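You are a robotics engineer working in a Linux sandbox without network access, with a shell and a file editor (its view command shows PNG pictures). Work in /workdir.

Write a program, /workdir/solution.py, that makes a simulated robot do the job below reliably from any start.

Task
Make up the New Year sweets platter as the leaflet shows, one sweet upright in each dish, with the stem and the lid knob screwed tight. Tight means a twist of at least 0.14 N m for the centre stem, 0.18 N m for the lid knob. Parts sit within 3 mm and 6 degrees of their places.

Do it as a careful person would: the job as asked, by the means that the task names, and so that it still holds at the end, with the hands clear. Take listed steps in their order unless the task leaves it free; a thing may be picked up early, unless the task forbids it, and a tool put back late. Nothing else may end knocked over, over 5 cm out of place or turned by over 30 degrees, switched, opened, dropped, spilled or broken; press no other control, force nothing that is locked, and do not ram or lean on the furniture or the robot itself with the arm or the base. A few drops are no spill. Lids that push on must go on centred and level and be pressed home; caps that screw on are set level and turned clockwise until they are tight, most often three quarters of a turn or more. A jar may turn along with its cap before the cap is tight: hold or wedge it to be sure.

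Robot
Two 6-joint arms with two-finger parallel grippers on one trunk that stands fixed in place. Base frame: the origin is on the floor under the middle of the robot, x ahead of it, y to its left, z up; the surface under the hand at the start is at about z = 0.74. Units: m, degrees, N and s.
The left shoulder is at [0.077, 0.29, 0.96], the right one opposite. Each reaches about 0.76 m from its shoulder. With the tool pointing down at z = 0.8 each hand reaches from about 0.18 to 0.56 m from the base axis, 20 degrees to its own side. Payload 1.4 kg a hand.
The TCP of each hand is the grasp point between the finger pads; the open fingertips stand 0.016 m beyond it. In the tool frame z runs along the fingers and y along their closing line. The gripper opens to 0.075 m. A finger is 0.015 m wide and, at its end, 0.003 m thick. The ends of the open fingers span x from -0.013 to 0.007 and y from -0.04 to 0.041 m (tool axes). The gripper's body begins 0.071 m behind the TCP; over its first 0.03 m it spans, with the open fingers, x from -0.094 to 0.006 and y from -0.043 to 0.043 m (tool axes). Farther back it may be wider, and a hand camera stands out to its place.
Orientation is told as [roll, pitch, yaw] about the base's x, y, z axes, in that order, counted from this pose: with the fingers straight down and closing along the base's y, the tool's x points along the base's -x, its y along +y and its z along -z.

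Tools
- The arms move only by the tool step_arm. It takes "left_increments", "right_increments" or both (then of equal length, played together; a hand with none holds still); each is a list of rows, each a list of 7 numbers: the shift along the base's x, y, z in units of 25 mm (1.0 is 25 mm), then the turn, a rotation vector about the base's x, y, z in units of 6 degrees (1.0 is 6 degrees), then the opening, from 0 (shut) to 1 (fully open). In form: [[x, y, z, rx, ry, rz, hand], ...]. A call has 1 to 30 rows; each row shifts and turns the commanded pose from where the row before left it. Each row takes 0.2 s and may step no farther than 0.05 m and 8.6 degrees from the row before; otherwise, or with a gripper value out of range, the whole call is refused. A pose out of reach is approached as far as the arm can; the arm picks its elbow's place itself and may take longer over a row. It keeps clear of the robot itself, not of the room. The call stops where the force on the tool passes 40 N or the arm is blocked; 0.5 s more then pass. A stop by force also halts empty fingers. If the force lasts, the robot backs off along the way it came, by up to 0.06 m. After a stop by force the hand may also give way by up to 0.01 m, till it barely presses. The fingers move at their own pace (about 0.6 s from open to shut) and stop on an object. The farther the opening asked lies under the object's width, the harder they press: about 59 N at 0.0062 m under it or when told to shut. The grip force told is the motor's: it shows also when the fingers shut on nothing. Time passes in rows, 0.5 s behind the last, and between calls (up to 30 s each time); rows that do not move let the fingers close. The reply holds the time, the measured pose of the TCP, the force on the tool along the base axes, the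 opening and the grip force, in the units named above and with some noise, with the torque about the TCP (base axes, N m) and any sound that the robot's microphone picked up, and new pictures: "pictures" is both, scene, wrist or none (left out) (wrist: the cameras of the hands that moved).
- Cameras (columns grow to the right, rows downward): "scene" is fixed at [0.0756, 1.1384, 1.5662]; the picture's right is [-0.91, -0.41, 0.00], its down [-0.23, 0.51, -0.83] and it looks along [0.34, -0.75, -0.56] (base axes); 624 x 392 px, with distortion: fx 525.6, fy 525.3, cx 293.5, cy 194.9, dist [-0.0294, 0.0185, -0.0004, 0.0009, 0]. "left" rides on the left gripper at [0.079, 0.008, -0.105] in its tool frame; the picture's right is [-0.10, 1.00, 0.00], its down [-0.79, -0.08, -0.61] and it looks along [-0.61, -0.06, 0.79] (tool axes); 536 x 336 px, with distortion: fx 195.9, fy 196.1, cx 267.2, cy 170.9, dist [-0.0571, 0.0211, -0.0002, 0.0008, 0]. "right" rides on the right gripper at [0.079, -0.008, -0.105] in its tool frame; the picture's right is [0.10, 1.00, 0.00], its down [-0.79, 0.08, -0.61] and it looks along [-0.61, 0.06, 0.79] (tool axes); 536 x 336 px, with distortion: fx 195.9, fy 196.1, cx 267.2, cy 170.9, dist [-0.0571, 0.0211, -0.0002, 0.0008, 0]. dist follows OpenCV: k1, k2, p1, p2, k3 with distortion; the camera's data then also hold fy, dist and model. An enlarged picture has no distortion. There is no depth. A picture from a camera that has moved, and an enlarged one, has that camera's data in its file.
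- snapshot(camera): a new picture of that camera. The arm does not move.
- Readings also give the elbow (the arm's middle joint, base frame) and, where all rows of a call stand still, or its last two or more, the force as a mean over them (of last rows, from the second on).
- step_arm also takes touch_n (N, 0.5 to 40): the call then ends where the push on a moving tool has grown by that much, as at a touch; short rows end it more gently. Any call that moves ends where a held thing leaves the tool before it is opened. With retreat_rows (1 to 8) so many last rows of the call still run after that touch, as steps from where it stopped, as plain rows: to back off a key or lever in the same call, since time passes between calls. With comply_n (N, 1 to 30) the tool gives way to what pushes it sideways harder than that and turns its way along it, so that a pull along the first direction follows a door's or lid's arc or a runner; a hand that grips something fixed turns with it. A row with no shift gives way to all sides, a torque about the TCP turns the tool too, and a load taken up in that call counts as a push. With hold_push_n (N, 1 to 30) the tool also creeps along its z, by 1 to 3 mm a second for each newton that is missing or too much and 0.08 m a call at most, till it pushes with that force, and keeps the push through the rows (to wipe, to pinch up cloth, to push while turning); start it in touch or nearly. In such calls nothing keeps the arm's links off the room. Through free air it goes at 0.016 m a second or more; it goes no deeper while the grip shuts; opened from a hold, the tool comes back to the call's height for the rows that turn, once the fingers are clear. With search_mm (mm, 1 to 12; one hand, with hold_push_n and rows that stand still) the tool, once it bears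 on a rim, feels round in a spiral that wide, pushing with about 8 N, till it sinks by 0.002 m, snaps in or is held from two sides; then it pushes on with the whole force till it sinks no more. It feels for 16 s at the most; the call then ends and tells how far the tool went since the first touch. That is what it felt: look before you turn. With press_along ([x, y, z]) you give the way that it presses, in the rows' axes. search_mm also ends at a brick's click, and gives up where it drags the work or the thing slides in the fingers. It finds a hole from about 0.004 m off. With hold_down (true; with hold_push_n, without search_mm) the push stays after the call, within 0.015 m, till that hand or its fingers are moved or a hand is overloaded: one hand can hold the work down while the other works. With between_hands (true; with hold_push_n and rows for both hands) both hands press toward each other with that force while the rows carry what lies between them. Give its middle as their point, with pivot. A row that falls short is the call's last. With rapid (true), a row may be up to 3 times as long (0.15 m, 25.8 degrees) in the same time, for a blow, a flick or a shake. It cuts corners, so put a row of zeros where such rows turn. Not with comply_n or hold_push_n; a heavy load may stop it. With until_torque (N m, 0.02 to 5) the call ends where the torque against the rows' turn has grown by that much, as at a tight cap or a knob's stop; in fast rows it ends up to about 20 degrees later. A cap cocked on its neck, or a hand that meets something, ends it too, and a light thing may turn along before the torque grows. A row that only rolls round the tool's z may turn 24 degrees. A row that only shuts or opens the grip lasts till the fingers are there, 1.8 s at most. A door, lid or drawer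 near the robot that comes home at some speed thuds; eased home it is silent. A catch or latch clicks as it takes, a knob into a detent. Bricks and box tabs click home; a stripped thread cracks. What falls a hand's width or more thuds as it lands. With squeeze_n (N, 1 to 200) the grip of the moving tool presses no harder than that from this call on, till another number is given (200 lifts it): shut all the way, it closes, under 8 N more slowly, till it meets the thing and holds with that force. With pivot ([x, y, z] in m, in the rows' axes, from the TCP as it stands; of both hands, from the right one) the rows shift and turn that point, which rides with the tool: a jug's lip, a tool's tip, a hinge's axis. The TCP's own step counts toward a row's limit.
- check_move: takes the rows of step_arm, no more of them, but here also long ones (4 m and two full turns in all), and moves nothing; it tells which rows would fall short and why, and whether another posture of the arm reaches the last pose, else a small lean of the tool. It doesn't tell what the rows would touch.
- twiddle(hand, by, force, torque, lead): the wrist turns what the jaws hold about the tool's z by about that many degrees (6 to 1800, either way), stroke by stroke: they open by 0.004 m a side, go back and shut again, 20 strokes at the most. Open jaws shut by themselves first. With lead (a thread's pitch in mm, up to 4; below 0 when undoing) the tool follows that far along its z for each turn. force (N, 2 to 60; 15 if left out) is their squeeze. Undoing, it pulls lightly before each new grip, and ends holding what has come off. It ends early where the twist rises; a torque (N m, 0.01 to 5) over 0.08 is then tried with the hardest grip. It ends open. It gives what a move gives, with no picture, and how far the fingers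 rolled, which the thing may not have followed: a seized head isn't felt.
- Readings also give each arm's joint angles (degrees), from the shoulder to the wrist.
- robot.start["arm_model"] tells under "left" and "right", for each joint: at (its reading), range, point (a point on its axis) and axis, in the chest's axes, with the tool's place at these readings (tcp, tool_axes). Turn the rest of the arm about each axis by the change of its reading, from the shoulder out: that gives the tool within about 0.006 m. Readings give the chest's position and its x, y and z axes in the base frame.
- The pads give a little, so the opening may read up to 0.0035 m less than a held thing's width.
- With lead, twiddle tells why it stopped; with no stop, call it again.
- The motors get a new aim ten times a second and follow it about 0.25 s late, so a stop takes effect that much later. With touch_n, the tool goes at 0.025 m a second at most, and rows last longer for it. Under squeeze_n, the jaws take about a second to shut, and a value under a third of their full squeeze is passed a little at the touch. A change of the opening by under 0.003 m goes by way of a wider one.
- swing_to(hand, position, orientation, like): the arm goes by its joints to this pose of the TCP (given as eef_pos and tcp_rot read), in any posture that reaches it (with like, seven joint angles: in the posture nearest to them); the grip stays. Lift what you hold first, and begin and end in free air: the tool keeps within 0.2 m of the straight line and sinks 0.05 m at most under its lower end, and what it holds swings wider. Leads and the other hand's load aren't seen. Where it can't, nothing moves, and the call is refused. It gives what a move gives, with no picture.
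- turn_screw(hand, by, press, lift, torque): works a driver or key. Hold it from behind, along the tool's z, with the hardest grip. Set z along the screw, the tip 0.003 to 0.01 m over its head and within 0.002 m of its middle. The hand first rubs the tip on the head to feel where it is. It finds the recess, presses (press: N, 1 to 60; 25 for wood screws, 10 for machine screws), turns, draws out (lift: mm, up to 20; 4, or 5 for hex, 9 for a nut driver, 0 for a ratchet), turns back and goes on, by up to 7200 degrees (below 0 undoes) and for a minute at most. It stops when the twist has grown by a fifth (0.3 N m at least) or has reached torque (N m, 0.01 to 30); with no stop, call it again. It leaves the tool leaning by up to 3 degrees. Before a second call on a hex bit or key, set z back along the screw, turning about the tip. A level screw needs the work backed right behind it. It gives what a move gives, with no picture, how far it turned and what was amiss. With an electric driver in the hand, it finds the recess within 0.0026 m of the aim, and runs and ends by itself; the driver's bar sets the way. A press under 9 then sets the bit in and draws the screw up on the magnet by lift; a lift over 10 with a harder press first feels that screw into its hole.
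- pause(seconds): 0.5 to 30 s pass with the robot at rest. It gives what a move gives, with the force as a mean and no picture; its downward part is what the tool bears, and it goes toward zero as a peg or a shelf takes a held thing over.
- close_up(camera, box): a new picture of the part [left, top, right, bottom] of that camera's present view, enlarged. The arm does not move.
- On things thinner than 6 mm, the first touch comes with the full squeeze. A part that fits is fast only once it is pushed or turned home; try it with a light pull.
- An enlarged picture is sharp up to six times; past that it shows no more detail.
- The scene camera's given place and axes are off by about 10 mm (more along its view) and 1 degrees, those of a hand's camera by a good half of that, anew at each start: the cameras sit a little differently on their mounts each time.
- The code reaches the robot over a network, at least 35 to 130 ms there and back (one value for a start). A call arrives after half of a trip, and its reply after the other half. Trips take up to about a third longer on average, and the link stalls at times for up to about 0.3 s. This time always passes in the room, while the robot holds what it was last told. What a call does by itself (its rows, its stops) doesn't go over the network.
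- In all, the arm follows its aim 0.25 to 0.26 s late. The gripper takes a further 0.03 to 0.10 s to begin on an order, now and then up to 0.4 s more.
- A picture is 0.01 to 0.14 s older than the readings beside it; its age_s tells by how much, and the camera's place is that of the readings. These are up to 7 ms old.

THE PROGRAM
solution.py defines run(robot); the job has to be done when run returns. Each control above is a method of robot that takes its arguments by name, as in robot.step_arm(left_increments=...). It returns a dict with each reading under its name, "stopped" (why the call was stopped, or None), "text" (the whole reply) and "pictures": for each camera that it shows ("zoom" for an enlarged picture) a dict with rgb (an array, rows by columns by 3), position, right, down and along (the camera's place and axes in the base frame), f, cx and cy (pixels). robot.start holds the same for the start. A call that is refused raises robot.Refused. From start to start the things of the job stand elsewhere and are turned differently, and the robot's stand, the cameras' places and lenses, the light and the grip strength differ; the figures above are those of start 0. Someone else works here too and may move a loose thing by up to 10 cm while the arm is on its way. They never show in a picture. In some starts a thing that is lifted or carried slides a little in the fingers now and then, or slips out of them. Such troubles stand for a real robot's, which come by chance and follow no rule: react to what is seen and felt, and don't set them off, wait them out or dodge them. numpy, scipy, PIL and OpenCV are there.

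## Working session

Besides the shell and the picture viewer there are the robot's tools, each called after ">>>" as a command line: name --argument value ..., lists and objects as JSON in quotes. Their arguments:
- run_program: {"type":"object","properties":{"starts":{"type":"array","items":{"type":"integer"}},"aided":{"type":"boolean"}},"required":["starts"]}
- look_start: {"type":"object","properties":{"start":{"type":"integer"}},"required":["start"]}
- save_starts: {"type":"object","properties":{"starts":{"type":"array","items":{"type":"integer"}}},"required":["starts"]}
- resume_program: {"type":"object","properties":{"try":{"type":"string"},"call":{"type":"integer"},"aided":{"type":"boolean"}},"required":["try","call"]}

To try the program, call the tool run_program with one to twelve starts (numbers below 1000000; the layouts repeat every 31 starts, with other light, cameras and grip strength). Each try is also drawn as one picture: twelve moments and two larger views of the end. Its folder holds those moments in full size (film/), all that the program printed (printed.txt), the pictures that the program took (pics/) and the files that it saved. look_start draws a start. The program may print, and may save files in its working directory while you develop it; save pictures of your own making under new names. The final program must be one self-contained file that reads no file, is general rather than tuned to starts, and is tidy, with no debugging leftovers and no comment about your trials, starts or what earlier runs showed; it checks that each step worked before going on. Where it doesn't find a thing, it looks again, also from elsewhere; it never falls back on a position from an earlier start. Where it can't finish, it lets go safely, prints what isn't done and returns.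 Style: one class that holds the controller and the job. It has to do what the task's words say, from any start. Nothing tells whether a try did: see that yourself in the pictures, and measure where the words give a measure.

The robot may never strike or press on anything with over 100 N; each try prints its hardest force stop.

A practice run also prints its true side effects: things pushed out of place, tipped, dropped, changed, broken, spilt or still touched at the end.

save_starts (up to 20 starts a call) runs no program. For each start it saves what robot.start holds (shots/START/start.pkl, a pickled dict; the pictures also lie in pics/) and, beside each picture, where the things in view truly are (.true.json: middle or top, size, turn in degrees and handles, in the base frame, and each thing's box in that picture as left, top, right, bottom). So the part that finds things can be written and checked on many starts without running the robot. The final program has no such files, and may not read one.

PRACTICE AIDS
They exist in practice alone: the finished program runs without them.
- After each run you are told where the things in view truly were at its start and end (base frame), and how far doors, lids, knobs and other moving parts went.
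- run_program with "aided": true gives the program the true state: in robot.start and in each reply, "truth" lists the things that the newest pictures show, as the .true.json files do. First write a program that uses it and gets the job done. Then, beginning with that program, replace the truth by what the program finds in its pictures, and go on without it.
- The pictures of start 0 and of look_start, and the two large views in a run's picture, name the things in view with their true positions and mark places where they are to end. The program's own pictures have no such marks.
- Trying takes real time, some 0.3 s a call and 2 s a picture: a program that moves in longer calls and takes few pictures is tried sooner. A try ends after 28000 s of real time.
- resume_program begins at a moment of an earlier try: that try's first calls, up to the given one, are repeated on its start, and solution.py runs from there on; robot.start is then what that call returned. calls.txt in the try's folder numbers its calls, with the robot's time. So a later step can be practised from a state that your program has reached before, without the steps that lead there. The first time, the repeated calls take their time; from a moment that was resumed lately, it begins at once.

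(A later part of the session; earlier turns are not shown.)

>>> run_program --starts '[0,1,2,3,4,5,6,8,9,12,14,17]' --aided true

```text
start 0: the program ran to its end; ended at 1601 s after 901 calls; force stops 0; side effects: none; picture: runs/021_start0/film.png
truly, at the start (base frame, m): round platter middle [0.552, 0.022, 0.752], turned -90.0 degrees; cream petal dish middle [0.397, 0.224, 0.752], turned -10.0 degrees; jelly cup middle [0.394, 0.09, 0.756], turned -176.0 degrees; green petal dish middle [0.388, 0.342, 0.752], turned 10.0 degrees; chocolate ingot middle [0.438, -0.137, 0.755], turned 2.0 degrees; cream petal dish middle [0.522, 0.235, 0.752], turned 85.0 degrees; jelly cup middle [0.366, -0.064, 0.756], turned -170.0 degrees; green petal dish middle [0.514, 0.495, 0.752], turned -90.0 degrees; chocolate ingot middle [0.366, -0.405, 0.755], turned 99.0 degrees; cream petal dish middle [0.643, 0.217, 0.752], turned 102.0 degrees; jelly cup middle [0.38, -0.201, 0.756], turned 128.0 degrees; green petal dish middle [0.723, 0.384, 0.752], turned 88.0 degrees; chocolate ingot middle [0.399, -0.292, 0.755], turned 160.0 degrees; platter lid middle [0.634, -0.367, 0.766], turned -165.0 degrees; centre stem middle [0.63, -0.159, 0.774], turned -93.0 degrees; lid knob middle [0.394, -0.468, 0.753], turned -107.0 degrees
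truly, at the end (base frame, m): round platter middle [0.438, 0.027, 0.752], turned -92.0 degrees; cream petal dish middle [0.504, 0.025, 0.758], turned -92.0 degrees; jelly cup middle [0.506, 0.026, 0.766], turned 81.0 degrees; green petal dish middle [0.473, 0.084, 0.758], turned -31.0 degrees; chocolate ingot middle [0.472, 0.083, 0.765], turned 151.0 degrees; cream petal dish middle [0.402, -0.03, 0.758], turned 149.0 degrees; jelly cup middle [0.407, 0.085, 0.766], turned -47.0 degrees; green petal dish middle [0.37, 0.03, 0.758], turned 88.0 degrees; chocolate ingot middle [0.366, -0.405, 0.755], turned 99.0 degrees; cream petal dish middle [0.407, 0.085, 0.758], turned 28.0 degrees; jelly cup middle [0.402, -0.028, 0.766], turned 80.0 degrees; green petal dish middle [0.468, -0.032, 0.758], turned -152.0 degrees; chocolate ingot middle [0.374, 0.034, 0.765], turned -95.0 degrees; platter lid middle [0.634, -0.367, 0.766], turned -165.0 degrees; centre stem middle [0.438, 0.027, 0.786], turned 67.0 degrees; lid knob middle [0.394, -0.468, 0.753], turned -107.0 degrees
Trying again: stopped in row 11 (left hand): the held thing left the tool; the commanded pose is now the measured one.
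Trying again: stopped in row 10 (left hand): the held thing left the tool; the commanded pose is now the measured one.
Trying again: the green dish doesn't go in.
Trying again: the jelly cup doesn't sit in its place.
Trying again: the chocolate ingot doesn't sit in its place.
Trying again: the chocolate ingot doesn't sit in its place.
Giving up: no grasp takes the chocolate ingot to its place.
CAPPED

start 1: the program ran to its end; ended at 1275 s after 705 calls; force stops 0; side effects: ny knob on the floor; picture: runs/021_start1/film.png
truly, at the start (base frame, m): round platter middle [0.555, -0.04, 0.752], turned -90.0 degrees; cream petal dish middle [0.397, 0.147, 0.752], turned 0.0 degrees; jelly cup middle [0.341, 0.055, 0.756], turned 62.0 degrees; green petal dish middle [0.393, 0.431, 0.752], turned -107.0 degrees; chocolate ingot middle [0.363, -0.022, 0.755], turned 147.0 degrees; cream petal dish middle [0.617, 0.169, 0.752], turned 169.0 degrees; jelly cup middle [0.375, -0.164, 0.756], turned 136.0 degrees; green petal dish middle [0.435, 0.297, 0.752], turned 166.0 degrees; chocolate ingot middle [0.624, -0.218, 0.755], turned 164.0 degrees; cream petal dish middle [0.768, 0.255, 0.752], turned -9.0 degrees; jelly cup middle [0.372, -0.291, 0.756], turned 63.0 degrees; green petal dish middle [0.606, 0.446, 0.752], turned 28.0 degrees; chocolate ingot middle [0.445, -0.419, 0.755], turned 103.0 degrees; platter lid middle [0.677, -0.413, 0.766], turned -1.0 degrees; centre stem middle [0.528, -0.259, 0.774], turned -131.0 degrees; lid knob middle [0.371, -0.531, 0.753], turned 115.0 degrees
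truly, at the end (base frame, m): round platter middle [0.424, -0.032, 0.752], turned -96.0 degrees; cream petal dish middle [0.397, 0.147, 0.752], turned 0.0 degrees; jelly cup middle [0.486, 0.135, 0.756], turned 151.0 degrees; green petal dish middle [0.393, 0.431, 0.752], turned -107.0 degrees; chocolate ingot middle [0.446, -0.209, 0.755], turned 179.0 degrees; cream petal dish middle [0.617, 0.169, 0.752], turned 169.0 degrees; jelly cup middle [0.375, -0.191, 0.756], turned 61.0 degrees; green petal dish middle [0.435, 0.297, 0.752], turned 166.0 degrees; chocolate ingot middle [0.624, -0.218, 0.755], turned 164.0 degrees; cream petal dish middle [0.768, 0.255, 0.752], turned -9.0 degrees; jelly cup middle [0.372, -0.291, 0.756], turned 63.0 degrees; green petal dish middle [0.606, 0.446, 0.752], turned 28.0 degrees; chocolate ingot middle [0.445, -0.419, 0.755], turned 103.0 degrees; platter lid middle [0.424, -0.031, 0.782], turned 59.0 degrees; centre stem middle [0.424, -0.032, 0.786], turned -26.0 degrees; lid knob middle [0.197, -0.184, 0.013], turned 72.0 degrees
Trying again: the lid knob doesn't go in.
Trying again: stopped in row 10 (right hand): the held thing left the tool; the commanded pose is now the measured one.
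Giving up: a lid knob is not to be found.
Not done: cream dish, cream dish, cream dish, green dish, green dish, green dish, jelly cup, jelly cup, jelly cup, chocolate ingot, chocolate ingot, chocolate ingot, lid knob.

start 2: the program ran to its end; ended at 1868 s after 1085 calls; force stops 0; side effects: none; picture: runs/021_start2/film.png
truly, at the start (base frame, m): round platter middle [0.504, 0.12, 0.752], turned -86.0 degrees; cream petal dish middle [0.346, 0.355, 0.752], turned 99.0 degrees; jelly cup middle [0.305, 0.204, 0.756], turned 103.0 degrees; green petal dish middle [0.347, 0.597, 0.752], turned 79.0 degrees; chocolate ingot middle [0.31, 0.105, 0.755], turned -63.0 degrees; cream petal dish middle [0.5, 0.343, 0.752], turned 94.0 degrees; jelly cup middle [0.398, -0.121, 0.756], turned -20.0 degrees; green petal dish middle [0.506, 0.511, 0.752], turned -89.0 degrees; chocolate ingot middle [0.592, -0.08, 0.755], turned 4.0 degrees; cream petal dish middle [0.605, 0.325, 0.752], turned 90.0 degrees; jelly cup middle [0.335, -0.042, 0.756], turned -4.0 degrees; green petal dish middle [0.673, 0.53, 0.752], turned 175.0 degrees; chocolate ingot middle [0.474, -0.21, 0.755], turned -54.0 degrees; platter lid middle [0.666, -0.258, 0.766], turned -4.0 degrees; centre stem middle [0.345, -0.203, 0.774], turned -84.0 degrees; lid knob middle [0.405, -0.323, 0.753], turned 162.0 degrees
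truly, at the end (base frame, m): round platter middle [0.408, 0.05, 0.752], turned -98.0 degrees; cream petal dish middle [0.384, 0.114, 0.758], turned 21.0 degrees; jelly cup middle [0.478, 0.042, 0.766], turned -45.0 degrees; green petal dish middle [0.449, 0.103, 0.758], turned -38.0 degrees; chocolate ingot middle [0.36, 0.251, 0.755], turned 1.0 degrees; cream petal dish middle [0.475, 0.042, 0.758], turned -98.0 degrees; jelly cup middle [0.341, -0.096, 0.756], turned -20.0 degrees; green petal dish middle [0.342, 0.06, 0.758], turned 83.0 degrees; chocolate ingot middle [0.592, -0.08, 0.755], turned 4.0 degrees; cream petal dish middle [0.365, -0.001, 0.758], turned 142.0 degrees; jelly cup middle [0.466, -0.127, 0.756], turned 41.0 degrees; green petal dish middle [0.434, -0.011, 0.758], turned -159.0 degrees; chocolate ingot middle [0.474, -0.21, 0.755], turned -54.0 degrees; platter lid middle [0.666, -0.258, 0.766], turned -4.0 degrees; centre stem middle [0.408, 0.05, 0.786], turned -5.0 degrees; lid knob middle [0.405, -0.323, 0.753], turned 162.0 degrees
Trying again: the cream dish doesn't sit in its place.
Trying again: the green dish doesn't go in.
Trying again: the green dish has been moved.
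Trying again: the green dish doesn't sit in its place.
Trying again: the green dish doesn't sit in its place.
Trying again: the jelly cup doesn't sit in its place.
Trying again: the jelly cup is not where it was.
CAPPED

start 3: the program ran to its end; ended at 2134 s after 1225 calls; force stops 0; side effects: none; picture: runs/021_start3/film.png
truly, at the start (base frame, m): round platter middle [0.447, -0.031, 0.752], turned -91.0 degrees; cream petal dish middle [0.302, 0.204, 0.752], turned 179.0 degrees; jelly cup middle [0.261, 0.049, 0.756], turned -29.0 degrees; green petal dish middle [0.285, 0.341, 0.752], turned 166.0 degrees; chocolate ingot middle [0.248, -0.042, 0.755], turned -91.0 degrees; cream petal dish middle [0.447, 0.21, 0.752], turned 90.0 degrees; jelly cup middle [0.261, -0.178, 0.756], turned -152.0 degrees; green petal dish middle [0.418, 0.355, 0.752], turned 90.0 degrees; chocolate ingot middle [0.333, -0.544, 0.755], turned -76.0 degrees; cream petal dish middle [0.555, 0.175, 0.752], turned 90.0 degrees; jelly cup middle [0.28, -0.272, 0.756], turned -127.0 degrees; green petal dish middle [0.575, 0.365, 0.752], turned 139.0 degrees; chocolate ingot middle [0.294, -0.358, 0.755], turned 21.0 degrees; platter lid middle [0.465, -0.365, 0.766], turned -90.0 degrees; centre stem middle [0.679, -0.304, 0.774], turned 123.0 degrees; lid knob middle [0.304, -0.416, 0.753], turned 174.0 degrees
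truly, at the end (base frame, m): round platter middle [0.419, 0.015, 0.752], turned -96.0 degrees; cream petal dish middle [0.302, 0.204, 0.752], turned 179.0 degrees; jelly cup middle [0.261, 0.049, 0.756], turned -29.0 degrees; green petal dish middle [0.285, 0.341, 0.752], turned 166.0 degrees; chocolate ingot middle [0.248, -0.042, 0.755], turned -91.0 degrees; cream petal dish middle [0.447, 0.21, 0.752], turned 90.0 degrees; jelly cup middle [0.261, -0.178, 0.756], turned -152.0 degrees; green petal dish middle [0.418, 0.355, 0.752], turned 90.0 degrees; chocolate ingot middle [0.333, -0.544, 0.755], turned -76.0 degrees; cream petal dish middle [0.555, 0.175, 0.752], turned 90.0 degrees; jelly cup middle [0.28, -0.272, 0.756], turned -127.0 degrees; green petal dish middle [0.575, 0.365, 0.752], turned 139.0 degrees; chocolate ingot middle [0.294, -0.358, 0.755], turned 21.0 degrees; platter lid middle [0.419, 0.014, 0.782], turned -98.0 degrees; centre stem middle [0.419, 0.015, 0.786], turned 134.0 degrees; lid knob middle [0.419, 0.015, 0.821], turned 132.0 degrees
Trying again: the lid knob doesn't go in.
Trying again: the lid knob doesn't go in.
Trying again: the lid knob doesn't go in.
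Not done: cream dish, cream dish, cream dish, green dish, green dish, green dish, jelly cup, jelly cup, jelly cup, chocolate ingot, chocolate ingot, chocolate ingot.

start 4: the program ran to its end; ended at 2260 s after 1351 calls; force stops 0; side effects: ny green2 is still touched; picture: runs/021_start4/film.png
truly, at the start (base frame, m): round platter middle [0.605, 0.01, 0.752], turned -90.0 degrees; cream petal dish middle [0.453, 0.223, 0.752], turned 10.0 degrees; jelly cup middle [0.415, 0.125, 0.756], turned -67.0 degrees; green petal dish middle [0.462, 0.468, 0.752], turned 101.0 degrees; chocolate ingot middle [0.436, 0.051, 0.755], turned 73.0 degrees; cream petal dish middle [0.572, 0.22, 0.752], turned 92.0 degrees; jelly cup middle [0.44, -0.022, 0.756], turned -81.0 degrees; green petal dish middle [0.591, 0.367, 0.752], turned -103.0 degrees; chocolate ingot middle [0.492, -0.187, 0.755], turned -52.0 degrees; cream petal dish middle [0.695, 0.221, 0.752], turned 93.0 degrees; jelly cup middle [0.492, -0.3, 0.756], turned 98.0 degrees; green petal dish middle [0.735, 0.392, 0.752], turned -41.0 degrees; chocolate ingot middle [0.46, -0.432, 0.755], turned 55.0 degrees; platter lid middle [0.677, -0.364, 0.766], turned -104.0 degrees; centre stem middle [0.553, -0.142, 0.774], turned 103.0 degrees; lid knob middle [0.386, -0.227, 0.753], turned -87.0 degrees
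truly, at the end (base frame, m): round platter middle [0.473, 0.035, 0.752], turned -99.0 degrees; cream petal dish middle [0.539, 0.023, 0.758], turned -100.0 degrees; jelly cup middle [0.419, 0.312, 0.756], turned -98.0 degrees; green petal dish middle [0.515, 0.087, 0.758], turned -39.0 degrees; chocolate ingot middle [0.492, 0.312, 0.755], turned -179.0 degrees; cream petal dish middle [0.448, 0.097, 0.758], turned 21.0 degrees; jelly cup middle [0.39, -0.125, 0.756], turned -22.0 degrees; green petal dish middle [0.407, 0.047, 0.758], turned 81.0 degrees; chocolate ingot middle [0.492, -0.187, 0.755], turned -52.0 degrees; cream petal dish middle [0.429, -0.016, 0.758], turned 140.0 degrees; jelly cup middle [0.492, -0.3, 0.756], turned 98.0 degrees; green petal dish middle [0.487, -0.032, 0.787], turned -159.0 degrees; chocolate ingot middle [0.46, -0.432, 0.755], turned 55.0 degrees; platter lid middle [0.677, -0.364, 0.766], turned -104.0 degrees; centre stem middle [0.473, 0.035, 0.786], turned 93.0 degrees; lid knob middle [0.386, -0.227, 0.753], turned -87.0 degrees
Trying again: the cream dish doesn't sit in its place.
Trying again: the green dish doesn't go in.
Trying again: the green dish doesn't go in.
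Trying again: the green dish doesn't go in.
Trying again: the green dish doesn't go in.
Trying again: the green dish doesn't go in.
Trying again: the green dish doesn't go in.
CAPPED

start 5: the program ran to its end; ended at 1134 s after 613 calls; force stops 0; side effects: ny green1 is still touched; picture: runs/021_start5/film.png
truly, at the start (base frame, m): round platter middle [0.501, 0.067, 0.752], turned -90.0 degrees; cream petal dish middle [0.335, 0.28, 0.752], turned 101.0 degrees; jelly cup middle [0.318, 0.116, 0.756], turned 159.0 degrees; green petal dish middle [0.351, 0.469, 0.752], turned -68.0 degrees; chocolate ingot middle [0.481, -0.097, 0.755], turned -169.0 degrees; cream petal dish middle [0.452, 0.282, 0.752], turned 79.0 degrees; jelly cup middle [0.36, -0.111, 0.756], turned -100.0 degrees; green petal dish middle [0.504, 0.51, 0.752], turned -81.0 degrees; chocolate ingot middle [0.286, -0.1, 0.755], turned 127.0 degrees; cream petal dish middle [0.584, 0.265, 0.752], turned 83.0 degrees; jelly cup middle [0.314, -0.182, 0.756], turned -94.0 degrees; green petal dish middle [0.632, 0.406, 0.752], turned -60.0 degrees; chocolate ingot middle [0.342, -0.289, 0.755], turned 99.0 degrees; platter lid middle [0.513, -0.28, 0.766], turned -92.0 degrees; centre stem middle [0.586, -0.095, 0.774], turned 48.0 degrees; lid knob middle [0.325, -0.373, 0.753], turned 156.0 degrees
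truly, at the end (base frame, m): round platter middle [0.407, 0.048, 0.752], turned -87.0 degrees; cream petal dish middle [0.369, 0.104, 0.758], turned 33.0 degrees; jelly cup middle [0.353, 0.351, 0.756], turned 129.0 degrees; green petal dish middle [0.436, 0.108, 0.758], turned -27.0 degrees; chocolate ingot middle [0.481, -0.097, 0.755], turned -169.0 degrees; cream petal dish middle [0.473, 0.052, 0.758], turned -87.0 degrees; jelly cup middle [0.36, -0.111, 0.756], turned -100.0 degrees; green petal dish middle [0.35, 0.093, 0.822], turned 57.0 degrees; chocolate ingot middle [0.286, -0.1, 0.755], turned 127.0 degrees; cream petal dish middle [0.376, -0.011, 0.758], turned 153.0 degrees; jelly cup middle [0.314, -0.182, 0.756], turned -94.0 degrees; green petal dish middle [0.632, 0.406, 0.752], turned -60.0 degrees; chocolate ingot middle [0.342, -0.289, 0.755], turned 99.0 degrees; platter lid middle [0.513, -0.28, 0.766], turned -92.0 degrees; centre stem middle [0.407, 0.048, 0.786], turned 139.0 degrees; lid knob middle [0.325, -0.373, 0.753], turned 156.0 degrees
Trying again: the jelly cup is not where it was.
Trying again: stopped in row 30 (left hand): the arm was blocked; the commanded pose is now the measured one.
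Trying again: stopped in row 30 (left hand): the arm was blocked; the commanded pose is now the measured one.
Trying again: stopped in row 30 (left hand): the arm was blocked; the commanded pose is now the measured one.
Trying again: stopped in row 30 (left hand): the arm was blocked; the commanded pose is now the measured one.
Trying again: stopped in row 30 (left hand): the arm was blocked; the commanded pose is now the measured one.
Trying again: stopped in row 30 (left hand): the arm was blocked; the commanded pose is now the measured one.
CAPPED

start 6: the program ran to its end; ended at 2826 s after 1685 calls; force stops 0; side effects: ny stem is still touched; picture: runs/021_start6/film.png
truly, at the start (base frame, m): round platter middle [0.505, 0.013, 0.752], turned -91.0 degrees; cream petal dish middle [0.331, 0.216, 0.752], turned 144.0 degrees; jelly cup middle [0.324, 0.075, 0.756], turned -106.0 degrees; green petal dish middle [0.363, 0.42, 0.752], turned 82.0 degrees; chocolate ingot middle [0.308, -0.013, 0.755], turned 16.0 degrees; cream petal dish middle [0.512, 0.223, 0.752], turned -12.0 degrees; jelly cup middle [0.31, -0.228, 0.756], turned -55.0 degrees; green petal dish middle [0.474, 0.412, 0.752], turned -91.0 degrees; chocolate ingot middle [0.392, -0.164, 0.755], turned -84.0 degrees; cream petal dish middle [0.736, 0.301, 0.752], turned 86.0 degrees; jelly cup middle [0.303, -0.11, 0.756], turned 45.0 degrees; green petal dish middle [0.633, 0.488, 0.752], turned -79.0 degrees; chocolate ingot middle [0.327, -0.336, 0.755], turned -101.0 degrees; platter lid middle [0.571, -0.41, 0.766], turned -166.0 degrees; centre stem middle [0.492, -0.189, 0.774], turned 17.0 degrees; lid knob middle [0.309, -0.435, 0.753], turned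 106.0 degrees
truly, at the end (base frame, m): round platter middle [0.41, 0.027, 0.752], turned -97.0 degrees; cream petal dish middle [0.384, 0.088, 0.758], turned 23.0 degrees; jelly cup middle [0.479, 0.02, 0.766], turned 140.0 degrees; green petal dish middle [0.451, 0.079, 0.758], turned -37.0 degrees; chocolate ingot middle [0.345, 0.034, 0.765], turned 85.0 degrees; cream petal dish middle [0.477, 0.018, 0.758], turned -97.0 degrees; jelly cup middle [0.371, -0.026, 0.766], turned 172.0 degrees; green petal dish middle [0.344, 0.036, 0.758], turned 83.0 degrees; chocolate ingot middle [0.437, -0.036, 0.765], turned -157.0 degrees; cream petal dish middle [0.37, -0.027, 0.758], turned 143.0 degrees; jelly cup middle [0.385, 0.087, 0.766], turned 146.0 degrees; green petal dish middle [0.436, -0.036, 0.758], turned -157.0 degrees; chocolate ingot middle [0.451, 0.081, 0.765], turned -36.0 degrees; platter lid middle [0.41, 0.026, 0.782], turned 178.0 degrees; centre stem middle [0.41, 0.027, 0.786], turned -24.0 degrees; lid knob middle [0.487, -0.005, 0.808], turned -113.0 degrees
Trying again: the cream dish doesn't sit in its place.
Trying again: the cream dish doesn't sit in its place.
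Trying again: the jelly cup doesn't sit in its place.
Trying again: the lid knob doesn't go in.
Trying again: the lid knob doesn't go in.
Trying again: the lid knob doesn't go in.
Trying again: the fingers missed the lid knob.
CAPPED

start 8: the program ran to its end; ended at 1993 s after 1098 calls; force stops 0; side effects: none; picture: runs/021_start8/film.png
truly, at the start (base frame, m): round platter middle [0.555, 0.06, 0.752], turned -90.0 degrees; cream petal dish middle [0.404, 0.273, 0.752], turned -28.0 degrees; jelly cup middle [0.381, 0.156, 0.756], turned 19.0 degrees; green petal dish middle [0.39, 0.416, 0.752], turned -92.0 degrees; chocolate ingot middle [0.376, 0.079, 0.755], turned -130.0 degrees; cream petal dish middle [0.538, 0.283, 0.752], turned 85.0 degrees; jelly cup middle [0.368, -0.049, 0.756], turned 22.0 degrees; green petal dish middle [0.518, 0.426, 0.752], turned 129.0 degrees; chocolate ingot middle [0.584, -0.115, 0.755], turned 172.0 degrees; cream petal dish middle [0.654, 0.343, 0.752], turned -179.0 degrees; jelly cup middle [0.39, -0.462, 0.756], turned 60.0 degrees; green petal dish middle [0.695, 0.505, 0.752], turned -38.0 degrees; chocolate ingot middle [0.357, -0.371, 0.755], turned 58.0 degrees; platter lid middle [0.605, -0.345, 0.766], turned -133.0 degrees; centre stem middle [0.662, -0.117, 0.774], turned -110.0 degrees; lid knob middle [0.441, -0.13, 0.753], turned 46.0 degrees
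truly, at the end (base frame, m): round platter middle [0.441, 0.033, 0.752], turned -92.0 degrees; cream petal dish middle [0.509, 0.029, 0.758], turned -93.0 degrees; jelly cup middle [0.509, 0.03, 0.766], turned -50.0 degrees; green petal dish middle [0.476, 0.089, 0.758], turned -33.0 degrees; chocolate ingot middle [0.476, 0.089, 0.765], turned 150.0 degrees; cream petal dish middle [0.408, 0.092, 0.758], turned 28.0 degrees; jelly cup middle [0.411, 0.092, 0.766], turned 40.0 degrees; green petal dish middle [0.373, 0.037, 0.758], turned 87.0 degrees; chocolate ingot middle [0.469, -0.027, 0.765], turned -156.0 degrees; cream petal dish middle [0.405, -0.022, 0.758], turned 148.0 degrees; jelly cup middle [0.404, -0.022, 0.766], turned 55.0 degrees; green petal dish middle [0.472, -0.027, 0.758], turned -153.0 degrees; chocolate ingot middle [0.374, 0.036, 0.765], turned 86.0 degrees; platter lid middle [0.441, 0.034, 0.782], turned -79.0 degrees; centre stem middle [0.441, 0.033, 0.786], turned 155.0 degrees; lid knob middle [0.441, 0.033, 0.821], turned 60.0 degrees
Trying again: the green dish has been moved.
Trying again: the jelly cup doesn't sit in its place.
Trying again: the chocolate ingot doesn't sit in its place.
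Trying again: the chocolate ingot doesn't sit in its place.
Trying again: the lid is not where it was.
The platter is made up.

start 9: the program ran to its end; ended at 2935 s after 2019 calls; force stops 0; side effects: ny knob is still touched; picture: runs/021_start9/film.png
truly, at the start (base frame, m): round platter middle [0.505, -0.04, 0.752], turned -90.0 degrees; cream petal dish middle [0.364, 0.22, 0.752], turned -156.0 degrees; jelly cup middle [0.33, 0.106, 0.756], turned -38.0 degrees; green petal dish middle [0.354, 0.393, 0.752], turned 59.0 degrees; chocolate ingot middle [0.318, 0.011, 0.755], turned 5.0 degrees; cream petal dish middle [0.491, 0.169, 0.752], turned 92.0 degrees; jelly cup middle [0.316, -0.095, 0.756], turned -100.0 degrees; green petal dish middle [0.482, 0.427, 0.752], turned -83.0 degrees; chocolate ingot middle [0.334, -0.244, 0.755], turned 7.0 degrees; cream petal dish middle [0.599, 0.174, 0.752], turned 95.0 degrees; jelly cup middle [0.538, -0.199, 0.756], turned 2.0 degrees; green petal dish middle [0.635, 0.314, 0.752], turned -99.0 degrees; chocolate ingot middle [0.297, -0.503, 0.755], turned 118.0 degrees; platter lid middle [0.515, -0.365, 0.766], turned -90.0 degrees; centre stem middle [0.593, -0.19, 0.774], turned -84.0 degrees; lid knob middle [0.344, -0.314, 0.753], turned 11.0 degrees
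truly, at the end (base frame, m): round platter middle [0.401, 0.003, 0.752], turned -91.0 degrees; cream petal dish middle [0.364, 0.22, 0.752], turned -156.0 degrees; jelly cup middle [0.413, 0.277, 0.756], turned 52.0 degrees; green petal dish middle [0.354, 0.393, 0.752], turned 59.0 degrees; chocolate ingot middle [0.366, -0.175, 0.755], turned 0.0 degrees; cream petal dish middle [0.491, 0.169, 0.752], turned 92.0 degrees; jelly cup middle [0.309, -0.142, 0.756], turned -175.0 degrees; green petal dish middle [0.482, 0.427, 0.752], turned -83.0 degrees; chocolate ingot middle [0.334, -0.244, 0.755], turned 7.0 degrees; cream petal dish middle [0.599, 0.174, 0.752], turned 95.0 degrees; jelly cup middle [0.538, -0.199, 0.756], turned 2.0 degrees; green petal dish middle [0.635, 0.314, 0.752], turned -99.0 degrees; chocolate ingot middle [0.297, -0.503, 0.755], turned 118.0 degrees; platter lid middle [0.401, 0.003, 0.782], turned 30.0 degrees; centre stem middle [0.401, 0.003, 0.786], turned 3.0 degrees; lid knob middle [0.397, 0.005, 0.843], turned 129.0 degrees
Trying again: the platter is not where it was.
Trying again: the lid knob doesn't go in.
Trying again: the lid knob doesn't go in.
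Trying again: the lid knob doesn't go in.
Trying again: the lid knob doesn't go in.
Trying again: the lid knob doesn't go in.
Trying again: the lid knob doesn't go in.
CAPPED

start 12: the program ran to its end; ended at 2126 s after 1126 calls; force stops 0; side effects: none; picture: runs/021_start12/film.png
truly, at the start (base frame, m): round platter middle [0.485, 0.024, 0.752], turned -88.0 degrees; cream petal dish middle [0.304, 0.271, 0.752], turned -80.0 degrees; jelly cup middle [0.307, 0.114, 0.756], turned -2.0 degrees; green petal dish middle [0.358, 0.44, 0.752], turned -178.0 degrees; chocolate ingot middle [0.313, -0.137, 0.755], turned -73.0 degrees; cream petal dish middle [0.457, 0.231, 0.752], turned -69.0 degrees; jelly cup middle [0.32, 0.017, 0.756], turned 3.0 degrees; green petal dish middle [0.509, 0.395, 0.752], turned -103.0 degrees; chocolate ingot middle [0.515, -0.175, 0.755], turned -122.0 degrees; cream petal dish middle [0.605, 0.225, 0.752], turned 90.0 degrees; jelly cup middle [0.294, -0.251, 0.756], turned 59.0 degrees; green petal dish middle [0.7, 0.416, 0.752], turned 86.0 degrees; chocolate ingot middle [0.276, -0.327, 0.755], turned 118.0 degrees; platter lid middle [0.544, -0.369, 0.766], turned -2.0 degrees; centre stem middle [0.45, -0.213, 0.774], turned -143.0 degrees; lid knob middle [0.352, -0.391, 0.753], turned 128.0 degrees
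truly, at the end (base frame, m): round platter middle [0.427, 0.034, 0.752], turned -91.0 degrees; cream petal dish middle [0.394, 0.092, 0.758], turned 29.0 degrees; jelly cup middle [0.394, 0.09, 0.766], turned 149.0 degrees; green petal dish middle [0.359, 0.036, 0.758], turned 89.0 degrees; chocolate ingot middle [0.461, 0.091, 0.765], turned -31.0 degrees; cream petal dish middle [0.493, 0.033, 0.758], turned -91.0 degrees; jelly cup middle [0.496, 0.034, 0.766], turned -104.0 degrees; green petal dish middle [0.461, 0.09, 0.758], turned -31.0 degrees; chocolate ingot middle [0.361, 0.035, 0.765], turned -91.0 degrees; cream petal dish middle [0.391, -0.023, 0.758], turned 149.0 degrees; jelly cup middle [0.392, -0.023, 0.766], turned -5.0 degrees; green petal dish middle [0.459, -0.025, 0.758], turned -151.0 degrees; chocolate ingot middle [0.46, -0.026, 0.765], turned -151.0 degrees; platter lid middle [0.427, 0.035, 0.782], turned 104.0 degrees; centre stem middle [0.427, 0.034, 0.786], turned -53.0 degrees; lid knob middle [0.427, 0.034, 0.821], turned -130.0 degrees
Trying again: the chocolate ingot doesn't sit in its place.
Trying again: the lid knob doesn't go in.
The platter is made up.

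start 14: the program ran to its end; ended at 241 s after 120 calls; force stops 0; side effects: none; picture: runs/021_start14/film.png
truly, at the start (base frame, m): round platter middle [0.555, -0.04, 0.752], turned -90.0 degrees; cream petal dish middle [0.412, 0.163, 0.752], turned 74.0 degrees; jelly cup middle [0.351, 0.051, 0.756], turned 10.0 degrees; green petal dish middle [0.414, 0.387, 0.752], turned -21.0 degrees; chocolate ingot middle [0.364, -0.043, 0.755], turned 19.0 degrees; cream petal dish middle [0.59, 0.166, 0.752], turned 87.0 degrees; jelly cup middle [0.345, -0.277, 0.756], turned 6.0 degrees; green petal dish middle [0.557, 0.383, 0.752], turned -179.0 degrees; chocolate ingot middle [0.447, -0.203, 0.755], turned 131.0 degrees; cream petal dish middle [0.781, 0.251, 0.752], turned 72.0 degrees; jelly cup middle [0.528, -0.203, 0.756], turned -71.0 degrees; green petal dish middle [0.739, 0.433, 0.752], turned 79.0 degrees; chocolate ingot middle [0.404, -0.55, 0.755], turned 99.0 degrees; platter lid middle [0.547, -0.373, 0.766], turned -90.0 degrees; centre stem middle [0.703, -0.316, 0.774], turned -55.0 degrees; lid knob middle [0.361, -0.386, 0.753], turned 64.0 degrees
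truly, at the end (base frame, m): round platter middle [0.424, -0.012, 0.752], turned -92.0 degrees; cream petal dish middle [0.412, 0.163, 0.752], turned 74.0 degrees; jelly cup middle [0.494, 0.185, 0.756], turned -33.0 degrees; green petal dish middle [0.414, 0.387, 0.752], turned -21.0 degrees; chocolate ingot middle [0.338, -0.16, 0.755], turned 1.0 degrees; cream petal dish middle [0.59, 0.166, 0.752], turned 87.0 degrees; jelly cup middle [0.345, -0.277, 0.756], turned 6.0 degrees; green petal dish middle [0.557, 0.383, 0.752], turned -179.0 degrees; chocolate ingot middle [0.447, -0.203, 0.755], turned 131.0 degrees; cream petal dish middle [0.781, 0.251, 0.752], turned 72.0 degrees; jelly cup middle [0.528, -0.203, 0.756], turned -71.0 degrees; green petal dish middle [0.739, 0.433, 0.752], turned 79.0 degrees; chocolate ingot middle [0.404, -0.55, 0.755], turned 99.0 degrees; platter lid middle [0.547, -0.373, 0.766], turned -90.0 degrees; centre stem middle [0.703, -0.316, 0.774], turned -55.0 degrees; lid knob middle [0.361, -0.386, 0.753], turned 64.0 degrees
Trying again: the jelly cup is not where it was.
Giving up: no grasp takes the centre stem to its place.
Not done: centre stem, cream dish, cream dish, cream dish, green dish, green dish, green dish, jelly cup, jelly cup, jelly cup, chocolate ingot, chocolate ingot, chocolate ingot, lid, lid knob.

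start 17: the program ran to its end; ended at 1461 s after 823 calls; force stops 0; side effects: none; picture: runs/021_start17/film.png
truly, at the start (base frame, m): round platter middle [0.539, 0.094, 0.752], turned -96.0 degrees; cream petal dish middle [0.402, 0.3, 0.752], turned 177.0 degrees; jelly cup middle [0.532, 0.453, 0.756], turned 28.0 degrees; green petal dish middle [0.418, 0.43, 0.752], turned -119.0 degrees; chocolate ingot middle [0.359, 0.065, 0.755], turned -44.0 degrees; cream petal dish middle [0.55, 0.321, 0.752], turned 96.0 degrees; jelly cup middle [0.353, -0.014, 0.756], turned 60.0 degrees; green petal dish middle [0.517, 0.573, 0.752], turned 155.0 degrees; chocolate ingot middle [0.52, -0.082, 0.755], turned -17.0 degrees; cream petal dish middle [0.655, 0.325, 0.752], turned 90.0 degrees; jelly cup middle [0.605, -0.083, 0.756], turned -127.0 degrees; green petal dish middle [0.735, 0.542, 0.752], turned -136.0 degrees; chocolate ingot middle [0.388, -0.204, 0.755], turned -156.0 degrees; platter lid middle [0.583, -0.339, 0.766], turned 3.0 degrees; centre stem middle [0.676, -0.144, 0.774], turned 52.0 degrees; lid knob middle [0.418, -0.366, 0.753], turned -41.0 degrees
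truly, at the end (base frame, m): round platter middle [0.429, 0.03, 0.752], turned -98.0 degrees; cream petal dish middle [0.402, 0.3, 0.752], turned 177.0 degrees; jelly cup middle [0.532, 0.453, 0.756], turned 28.0 degrees; green petal dish middle [0.418, 0.43, 0.752], turned -119.0 degrees; chocolate ingot middle [0.369, 0.2, 0.755], turned 0.0 degrees; cream petal dish middle [0.55, 0.321, 0.752], turned 96.0 degrees; jelly cup middle [0.368, -0.145, 0.756], turned 105.0 degrees; green petal dish middle [0.517, 0.573, 0.752], turned 155.0 degrees; chocolate ingot middle [0.521, -0.116, 0.755], turned 0.0 degrees; cream petal dish middle [0.655, 0.325, 0.752], turned 90.0 degrees; jelly cup middle [0.605, -0.083, 0.756], turned -127.0 degrees; green petal dish middle [0.735, 0.542, 0.752], turned -136.0 degrees; chocolate ingot middle [0.388, -0.204, 0.755], turned -156.0 degrees; platter lid middle [0.429, 0.03, 0.782], turned 101.0 degrees; centre stem middle [0.429, 0.03, 0.786], turned -47.0 degrees; lid knob middle [0.429, 0.03, 0.821], turned -66.0 degrees
Trying again: the lid knob doesn't go in.
Not done: cream dish, cream dish, cream dish, green dish, green dish, green dish, jelly cup, jelly cup, jelly cup, chocolate ingot, chocolate ingot, chocolate ingot.
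```

```bash
cd /workdir; grep -n "knob" runs/021_start9/out.txt | head -20; grep -n "carry right knob" -A75 runs/021_start9/out.txt | head -110 | cut -c1-200
```

```text
22:      knob#15 [353.6 -312.7 0.0 y0] err mm [9.6 1.3] z 0.0 yaw 0.0 tilt est 0.0 true 0
149: 331  659.1  == advance knob
150: 331  659.1  carry right knob#15 [353.6 -312.7 0.0 y0] to [406.4 2.6 66.7 y104] seat strain 0.06 tilt 10 at [-4.  0.]
151: 334  666.2    look_after -> knob [353.4 -313.1 0.0 y0] err mm [9.4 0.9] z 0.0 yaw 0.0 tilt est 0.0 true 0
319: 552  960.5  PRINT Trying again: the lid knob doesn't go in.
324: 560  978.1  == advance knob
325: 560  978.1  carry right knob#15 [353.6 -312.7 0.0 y0] to [405.7 2.5 66.7 y104] seat strain 0.17 tilt 20 at [-6.  0.]
326: 563  981.0    look_after -> knob [356.2 -313.2 0.0 y0] err mm [7.2 0.8] z 0.0 yaw 0.0 tilt est 0.0 true 0
505: 818 1327.0  PRINT Trying again: the lid knob doesn't go in.
510: 826 1344.8  == advance knob
511: 826 1344.8  carry right knob#15 [353.6 -312.7 0.0 y0] to [405.6 0.2 66.7 y118] seat strain 0.32 tilt 0 at [-3.  0.]
512: 829 1348.1    look_after -> knob [362.3 -315.2 0.0 y0] err mm [ 8.3 -2.2] z 0.0 yaw 0.0 tilt est 0.0 true 0
708:1117 1725.6  PRINT Trying again: the lid knob doesn't go in.
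713:1125 1743.7  == advance knob
714:1125 1743.7  carry right knob#15 [353.6 -312.7 0.0 y0] to [404.5 -1.9 66.7 y-46] seat strain 0.58 tilt 10 at [-2.  0.]
715:1128 1746.6    look_after -> knob [357.8 -313.5 0.0 y0] err mm [ 6.8 -2.5] z 0.0 yaw 0.0 tilt est 0.0 true 0
925:1433 2129.0  PRINT Trying again: the lid knob doesn't go in.
931:1441 2145.7  == advance knob
932:1441 2145.7  carry right knob#15 [353.6 -312.7 0.0 y0] to [405.9 0.1 66.7 y104] seat strain 1.05 tilt 10 at [-4.  0.]
933:1444 2148.7    look_after -> knob [357.6 -312.6 0.0 y0] err mm [7.6 0.4] z 0.0 yaw 0.0 tilt est 0.0 true 0
150: 331  659.1  carry right knob#15 [353.6 -312.7 0.0 y0] to [406.4 2.6 66.7 y104] seat strain 0.06 tilt 10 at [-4.  0.]
151- 334  666.2    look_after -> knob [353.4 -313.1 0.0 y0] err mm [9.4 0.9] z 0.0 yaw 0.0 tilt est 0.0 true 0
152- 336  672.2     plunge -> miss [2.1 0.3 1.4] at z 9.7 F [-1.5, 0.2, 2.2] M [0.03, 0.02, 0.03] w 0.0507
153- 337  673.8     trim 1 2.5 -> 1.7 1 calls
154- 337  673.8    descend -> miss [1.6 0.3 0.6]
155- 339  676.2   pick -> F [-1.9, 0.1, 1.0] M [-0.02, -0.02, -0.02] w 0.0263
156- 340  678.8   plunge -> miss [-0.5 -0.1  0.3] at z 46.1 F [2.1, -0.7, -2.7] M [0.03, -0.03, 0.02] w 0.0263
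157- 343  685.5   look_after -> platter [407.5 0.9 0.0 y-1] err mm [ 6.5 -1.1] z 0.0 yaw -0.4 tilt est 0.0 true 0
158- 344  685.5   check_hold change [ 0.  -0.1  0.7  0.  -0.1 -0. ] err mm [ 7.5 -2. ] z 3.8 yaw 0.0 tilt est 2.9 true 2
159- 346  687.4   look_after -> platter [406.2 2.5 0.0 y-1] err mm [5.2 0.5] z 0.0 yaw -0.2 tilt est 0.0 true 0
160- 347  687.4   check_hold change [ 0.1 -0.3  0.4 -0.1 -0.1 -0. ] err mm [ 5.8 -0.2] z 4.1 yaw 0.0 tilt est 2.2 true 2
161- 349  689.4   look_after -> platter [407.1 2.5 0.0 y-1] err mm [6.1 0.5] z 0.0 yaw -0.2 tilt est 0.0 true 0
162- 350  689.4   check_hold change [ 0.2 -0.3  0.2 -0.  -0.3 -0. ] err mm [ 6.9 -0.1] z 4.9 yaw 0.0 tilt est 2.3 true 2
163- 352  693.4    plunge -> miss [ 2.2 -0.5  1.9] at z 85.6 F [-0.2, -0.7, 1.7] M [-0.03, 0.1, -0.01] w 0.0263
164- 353  695.0    trim 5 0.3 -> 0.1 1 calls
165- 354  696.7    trim 4 0.6 -> 0.1 1 calls
166- 355  699.1   land aimed [ 0.1  0.  -0. ] sank -4.4 of 8.0 end [1.7 0.1 4.4] q6 -62 F [-4.9, -4.1, 5.6] M [0.06, -0.01, 0.01] w 0.0263
167- 356  701.1   plunge -> miss [-0.8  0.3 -0.6] at z 100.1 F [1.9, 1.8, -1.5] M [0.05, -0.01, -0.01] w 0.0263
168- 357  701.1   look_after -> platter [406.1 3.5 0.0 y-1] err mm [5.1 1.5] z 0.0 yaw -0.1 tilt est 0.0 true 0
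169- 358  701.1   check_hold change [ 0.  -0.4  0.3 -0.2  0.1  0. ] err mm [ 5.9 -0.6] z 4.2 yaw 0.0 tilt est 1.8 true 1
170- 359  703.1   trim 4 1.8 -> 0.6 1 calls
171- 360  705.1    plunge -> miss [1.  0.9 1. ] at z 84.7 F [-0.9, -0.9, 0.7] M [-0.04, 0.0, -0.02] w 0.0262
172- 361  706.7    trim 5 0.5 -> 0.1 1 calls
173- 362  708.3    trim 4 0.5 -> 0.4 1 calls
174- 363  710.7   land aimed [ 0.3 -0.2 -0.1] sank -4.3 of 8.0 end [ 1.9 -0.1  4.3] q6 -62 F [-5.2, -4.4, 4.7] M [0.06, 0.02, -0.01] w 0.0262
175- 364  712.8   plunge -> miss [-0.1  0.1  0.5] at z 101.2 F [2.1, 0.9, -1.6] M [0.07, -0.04, 0.01] w 0.0262
176- 365  712.8   look_after -> platter [405.4 3.4 0.0 y-1] err mm [4.4 1.4] z 0.0 yaw -0.2 tilt est 0.0 true 0
177- 366  712.8   check_hold change [ 0.1 -0.2  0.2 -0.  -0.2 -0. ] err mm [ 5.7 -1.2] z 4.3 yaw 0.0 tilt est 2.1 true 2
178- 368  716.3   trim 4 1.3 -> 0.5 1 calls
179- 369  716.3   look_after -> platter [406.5 2.0 0.0 y-1] err mm [ 5.5 -0. ] z 0.0 yaw -0.2 tilt est 0.0 true 0
180- 370  716.3   check_hold change [-0.  -0.5  0.2 -0.2  0.2  0. ] err mm [ 6.3 -2. ] z 4.9 yaw 0.0 tilt est 2.2 true 2
181- 372  720.5    plunge -> miss [2.1 0.2 2. ] at z 85.7 F [-1.3, -1.7, 1.5] M [-0.04, 0.04, -0.01] w 0.0262
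182- 373  722.9   land aimed [ 0.2  0.1 -0.1] sank -4.7 of 8.0 end [1.9 0.2 4.7] q6 -62 F [-4.2, -4.9, 5.3] M [0.0, -0.01, -0.01] w 0.0262
183- 374  725.0   plunge -> miss [-1.6  0.3 -0.8] at z 99.9 F [2.4, 1.7, -2.3] M [0.05, -0.02, 0.02] w 0.0262
184- 375  725.0   look_after -> platter [406.5 2.6 0.0 y-1] err mm [5.5 0.6] z 0.0 yaw -0.3 tilt est 0.0 true 0
185- 376  725.0   check_hold change [ 0.1 -0.2  0.2 -0.  -0.1 -0. ] err mm [ 6.7 -2.4] z 5.0 yaw 0.0 tilt est 1.8 true 2
186- 377  727.4    plunge -> miss [ 0.7 -1.6  1. ] at z 84.7 F [-1.2, -1.8, 1.4] M [-0.01, 0.05, 0.01] w 0.0262
187- 378  729.0    trim 5 0.8 -> 0.1 1 calls
188- 381  733.8    trim 4 2.0 -> 0.3 3 calls
189- 382  736.2   land aimed [-0.1 -0.3  0. ] sank -4.9 of 8.0 end [ 1.6 -0.2  4.9] q6 -63 F [-3.7, -3.5, 5.6] M [0.05, -0.03, -0.02] w 0.0262
190- 383  738.2   plunge -> miss [-0.   1.2  1.5] at z 102.2 F [1.6, 2.5, -3.2] M [0.0, 0.01, -0.02] w 0.0262
191- 384  738.2   look_after -> platter [406.2 2.5 0.0 y-1] err mm [5.2 0.5] z 0.0 yaw -0.3 tilt est 0.0 true 0
192- 385  738.2   check_hold change [ 0.1 -0.2  0.2 -0.  -0.1 -0. ] err mm [ 6.4 -2.2] z 5.3 yaw 0.0 tilt est 2.5 true 2
193- 387  740.2   look_after -> platter [406.1 2.1 0.0 y-1] err mm [5.1 0.1] z 0.0 yaw -0.2 tilt est 0.0 true 0
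194- 388  740.2   check_hold change [ 0.  -0.2  0.1 -0.1 -0.  -0. ] err mm [ 5.6 -2.8] z 5.5 yaw 0.0 tilt est 2.5 true 2
195- 389  742.9    plunge -> miss [2.7 0.8 2.6] at z 86.3 F [-0.9, -0.3, 0.6] M [-0.02, 0.03, -0.01] w 0.0262
196- 390  744.5    trim 5 0.7 -> 0.1 1 calls
197- 391  746.1    trim 4 0.9 -> 0.2 1 calls
198- 392  748.5   land aimed [ 0.1 -0.1 -0. ] sank -5.5 of 8.0 end [ 2.  -0.   5.5] q6 -61 F [-4.9, -3.2, 5.8] M [0.04, -0.01, 0.0] w 0.0262
199- 393  750.5   plunge -> miss [ 0.4 -1.   1.5] at z 102.2 F [2.3, 3.3, -0.9] M [0.01, -0.04, 0.02] w 0.0262
200- 394  750.5   look_after -> platter [405.9 3.0 0.0 y-1] err mm [4.9 1. ] z 0.0 yaw -0.2 tilt est 0.0 true 0
201- 395  750.5   check_hold change [ 0.1 -0.1  0.1  0.  -0.2 -0. ] err mm [ 6.5 -1.9] z 5.1 yaw 0.0 tilt est 2.5 true 2
202- 397  752.5   look_after -> platter [405.5 2.4 0.0 y-1] err mm [4.5 0.4] z 0.0 yaw -0.3 tilt est 0.0 true 0
203- 398  752.5   check_hold change [ 0.  -0.2  0.1 -0.1  0.  -0. ] err mm [ 6.2 -2.3] z 6.6 yaw 0.0 tilt est 2.4 true 2
204- 399  755.1    plunge -> miss [ 3.9 -0.9  3.7] at z 87.4 F [-1.1, -0.8, 1.2] M [-0.03, 0.02, -0.02] w 0.0262
205- 401  758.5    trim 5 1.4 -> 0.2 2 calls
206- 402  760.9   land aimed [ 0.2  0.1 -0.1] sank -5.9 of 8.0 end [2.3 0.2 5.9] q6 -59 F [-4.4, -3.5, 6.1] M [-0.01, 0.0, 0.01] w 0.0262
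207- 403  762.9   plunge -> miss [0.1 1.5 1. ] at z 101.7 F [1.3, 1.9, -1.8] M [0.03, -0.05, -0.01] w 0.0262
208- 404  762.9   look_after -> platter [405.7 3.1 0.0 y-1] err mm [4.7 1.1] z 0.0 yaw -0.3 tilt est 0.0 true 0
209- 405  762.9   check_hold change [-0.  -0.2  0.1 -0.1  0.1  0. ] err mm [ 6.1 -3. ] z 5.6 yaw 0.0 tilt est 2.1 true 2
210- 407  767.3    plunge -> miss [2.1 1.6 2.1] at z 85.8 F [-0.5, -0.7, 1.2] M [-0.05, 0.03, -0.01] w 0.0259
211- 409  770.5    trim 4 1.5 -> 0.5 2 calls
212- 410  772.9   land aimed [ 0.5  0.1 -0.1] sank -5.8 of 8.0 end [2.2 0.3 5.8] q6 -61 F [-2.1, -1.9, 6.1] M [-0.05, 0.05, 0.03] w 0.0259
213- 411  775.1   plunge -> miss [-2.3 -0.8 -1.8] at z 98.9 F [1.8, 2.2, -1.9] M [-0.03, 0.01, -0.01] w 0.0259
214- 412  775.1   look_after -> platter [405.6 2.8 0.0 y-1] err mm [4.6 0.8] z 0.0 yaw -0.3 tilt est 0.0 true 0
215- 413  775.1   check_hold change [ 0.  -0.1  0.1 -0.   0.   0. ] err mm [ 5.1 -3.3] z 2.9 yaw 0.0 tilt est 1.5 true 2
216- 414  777.5    plunge -> miss [ 1.1 -1.9  1.9] at z 85.6 F [-4.0, -3.9, 1.9] M [-0.01, -0.02, 0.01] w 0.0259
217- 415  779.1    trim 5 0.8 -> 0.1 1 calls
218- 420  787.2    trim 4 2.4 -> 0.2 5 calls
219- 421  789.6   land aimed [-0.1  0.2  0. ] sank -5.6 of 8.0 end [1.5 0.4 5.6] q6 -62 F [-3.2, -3.5, 5.7] M [-0.02, 0.0, 0.02] w 0.0259
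220- 422  791.6   plunge -> miss [-1.4  1.6  0.6] at z 101.3 F [3.3, 2.4, -0.9] M [0.02, -0.03, 0.01] w 0.0259
221- 423  791.6   look_after -> platter [405.4 2.7 0.0 y-1] err mm [4.4 0.7] z 0.0 yaw -0.4 tilt est 0.0 true 0
222- 424  791.6   check_hold change [ 0.1 -0.1  0.1 -0.  -0.1 -0. ] err mm [ 6.2 -3.4] z 5.2 yaw 0.0 tilt est 1.9 true 2
223- 426  795.1   trim 4 1.4 -> 0.6 1 calls
224- 427  795.1   look_after -> platter [405.4 2.7 0.0 y-1] err mm [4.4 0.7] z 0.0 yaw -0.2 tilt est 0.0 true 0
225- 428  795.1   check_hold change [ 0.  -0.1  0.  -0.  -0.  -0. ] err mm [ 5.9 -2.6] z 5.2 yaw 0.0 tilt est 2.2 true 2
--
325: 560  978.1  carry right knob#15 [353.6 -312.7 0.0 y0] to [405.7 2.5 66.7 y104] seat strain 0.17 tilt 20 at [-6.  0.]
326- 563  981.0    look_after -> knob [356.2 -313.2 0.0 y0] err mm [7.2 0.8] z 0.0 yaw 0.0 tilt est 0.0 true 0
327- 564  985.5     plunge -> miss [ 1.  -0.4  0.9] at z 9.9 F [-0.5, 0.6, 1.6] M [-0.01, 0.06, -0.06] w 0.0509
328- 564  985.5    descend -> miss [ 1.  -0.4  0.9]
329- 566  987.9   pick -> F [-1.5, 0.1, 0.9] M [-0.02, -0.03, 0.0] w 0.0256
330- 567  990.5   plunge -> miss [-0.9 -0.1 -0.5] at z 45.8 F [1.5, -0.8, -3.3] M [0.04, -0.04, 0.01] w 0.0256
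331- 570  997.3   look_after -> platter [405.7 3.6 0.0 y-1] err mm [4.7 1.6] z 0.0 yaw -0.3 tilt est 0.0 true 0
332- 571  997.3   check_hold change [-0.1 -0.3  0.7 -0.1  0.3  0.1] err mm [ 6.9 -2.1] z 5.3 yaw 0.0 tilt est 2.5 true 3
333- 573  999.3   look_after -> platter [405.9 3.2 0.0 y-1] err mm [4.9 1.2] z 0.0 yaw -0.4 tilt est 0.0 true 0
334- 574  999.3   check_hold change [ 0.1 -0.4  0.3 -0.1 -0.1 -0. ] err mm [ 5.6 -2.3] z 5.3 yaw 0.0 tilt est 2.2 true 3
335- 575 1001.6    plunge -> miss [ 3.7 -0.5  3.3] at z 87.0 F [-0.3, -1.3, 2.6] M [-0.04, 0.04, -0.01] w 0.0255
336- 576 1003.5    trim 5 1.3 -> 0.1 1 calls
337- 577 1005.9   land aimed [-0.1  0.2  0. ] sank -4.7 of 8.0 end [1.5 0.3 4.7] q6 -61 F [-5.3, -4.6, 5.7] M [0.03, -0.02, 0.02] w 0.0255
338- 578 1008.0   plunge -> miss [-0.5  0.6  1.6] at z 102.3 F [2.3, 2.1, -1.6] M [0.02, -0.01, -0.02] w 0.0255
339- 579 1008.0   look_after -> platter [406.3 3.3 0.0 y-1] err mm [5.3 1.3] z 0.0 yaw -0.4 tilt est 0.0 true 0
340- 580 1008.0   check_hold change [ 0.2 -0.3  0.2 -0.1 -0.2 -0. ] err mm [ 5.8 -2.4] z 4.3 yaw 0.0 tilt est 2.1 true 2
341- 582 1010.1   look_after -> platter [405.9 3.3 0.0 y-1] err mm [4.9 1.3] z 0.0 yaw -0.3 tilt est 0.0 true 0
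342- 583 1010.1   check_hold change [-0.  -0.4  0.2 -0.2  0.1  0. ] err mm [ 5.7 -2.4] z 4.0 yaw 0.0 tilt est 1.7 true 2
343- 584 1012.7    plunge -> miss [ 1.7 -0.9  1.1] at z 84.8 F [-3.0, -2.0, 1.8] M [-0.04, 0.02, -0.02] w 0.0255
344- 587 1017.5    trim 4 0.9 -> 0.3 3 calls
345- 588 1019.9   land aimed [ 0.3 -0.  -0.1] sank -5.1 of 8.0 end [2.2 0.  5.1] q6 -64 F [-4.7, -4.3, 4.9] M [0.0, -0.03, 0.02] w 0.0255
346- 589 1021.9   plunge -> miss [-3.2  0.4 -2.4] at z 98.3 F [1.0, 0.0, -3.4] M [0.0, -0.08, 0.01] w 0.0255
347- 590 1021.9   look_after -> platter [405.6 3.9 0.0 y-1] err mm [4.6 1.9] z 0.0 yaw -0.5 tilt est 0.0 true 0
348- 591 1021.9   check_hold change [ 0.1 -0.3  0.1 -0.1 -0.1 -0. ] err mm [ 6.  -2.2] z 5.1 yaw 0.0 tilt est 1.1 true 1
349- 592 1024.3    plunge -> miss [ 1.7 -0.9  1. ] at z 84.7 F [-1.2, -1.6, 0.7] M [-0.06, 0.01, 0.01] w 0.0255
350- 595 1029.1    trim 4 0.9 -> 0.2 3 calls
351- 596 1031.5   land aimed [ 0.1 -0.2 -0. ] sank -4.9 of 8.0 end [ 2.  -0.2  4.9] q6 -64 F [-5.3, -4.6, 5.3] M [-0.02, -0.02, 0.02] w 0.0255
352- 597 1033.5   plunge -> miss [-2.8  0.1 -2.9] at z 97.8 F [0.7, 1.4, -2.8] M [0.03, 0.01, 0.01] w 0.0255
353- 598 1033.5   look_after -> platter [405.6 3.7 0.0 y-1] err mm [4.6 1.7] z 0.0 yaw -0.5 tilt est 0.0 true 0
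354- 599 1033.5   check_hold change [ 0.1 -0.2  0.2 -0.  -0.2 -0. ] err mm [ 6.2 -2.4] z 4.9 yaw 0.0 tilt est 1.3 true 2
355- 600 1035.9    plunge -> miss [ 2.5 -1.5  2.3] at z 86.0 F [-0.4, -0.7, 1.0] M [-0.06, 0.06, -0.01] w 0.0255
356- 601 1037.5    trim 5 0.5 -> 0.1 1 calls
357- 604 1042.3    trim 4 1.4 -> 0.3 3 calls
```

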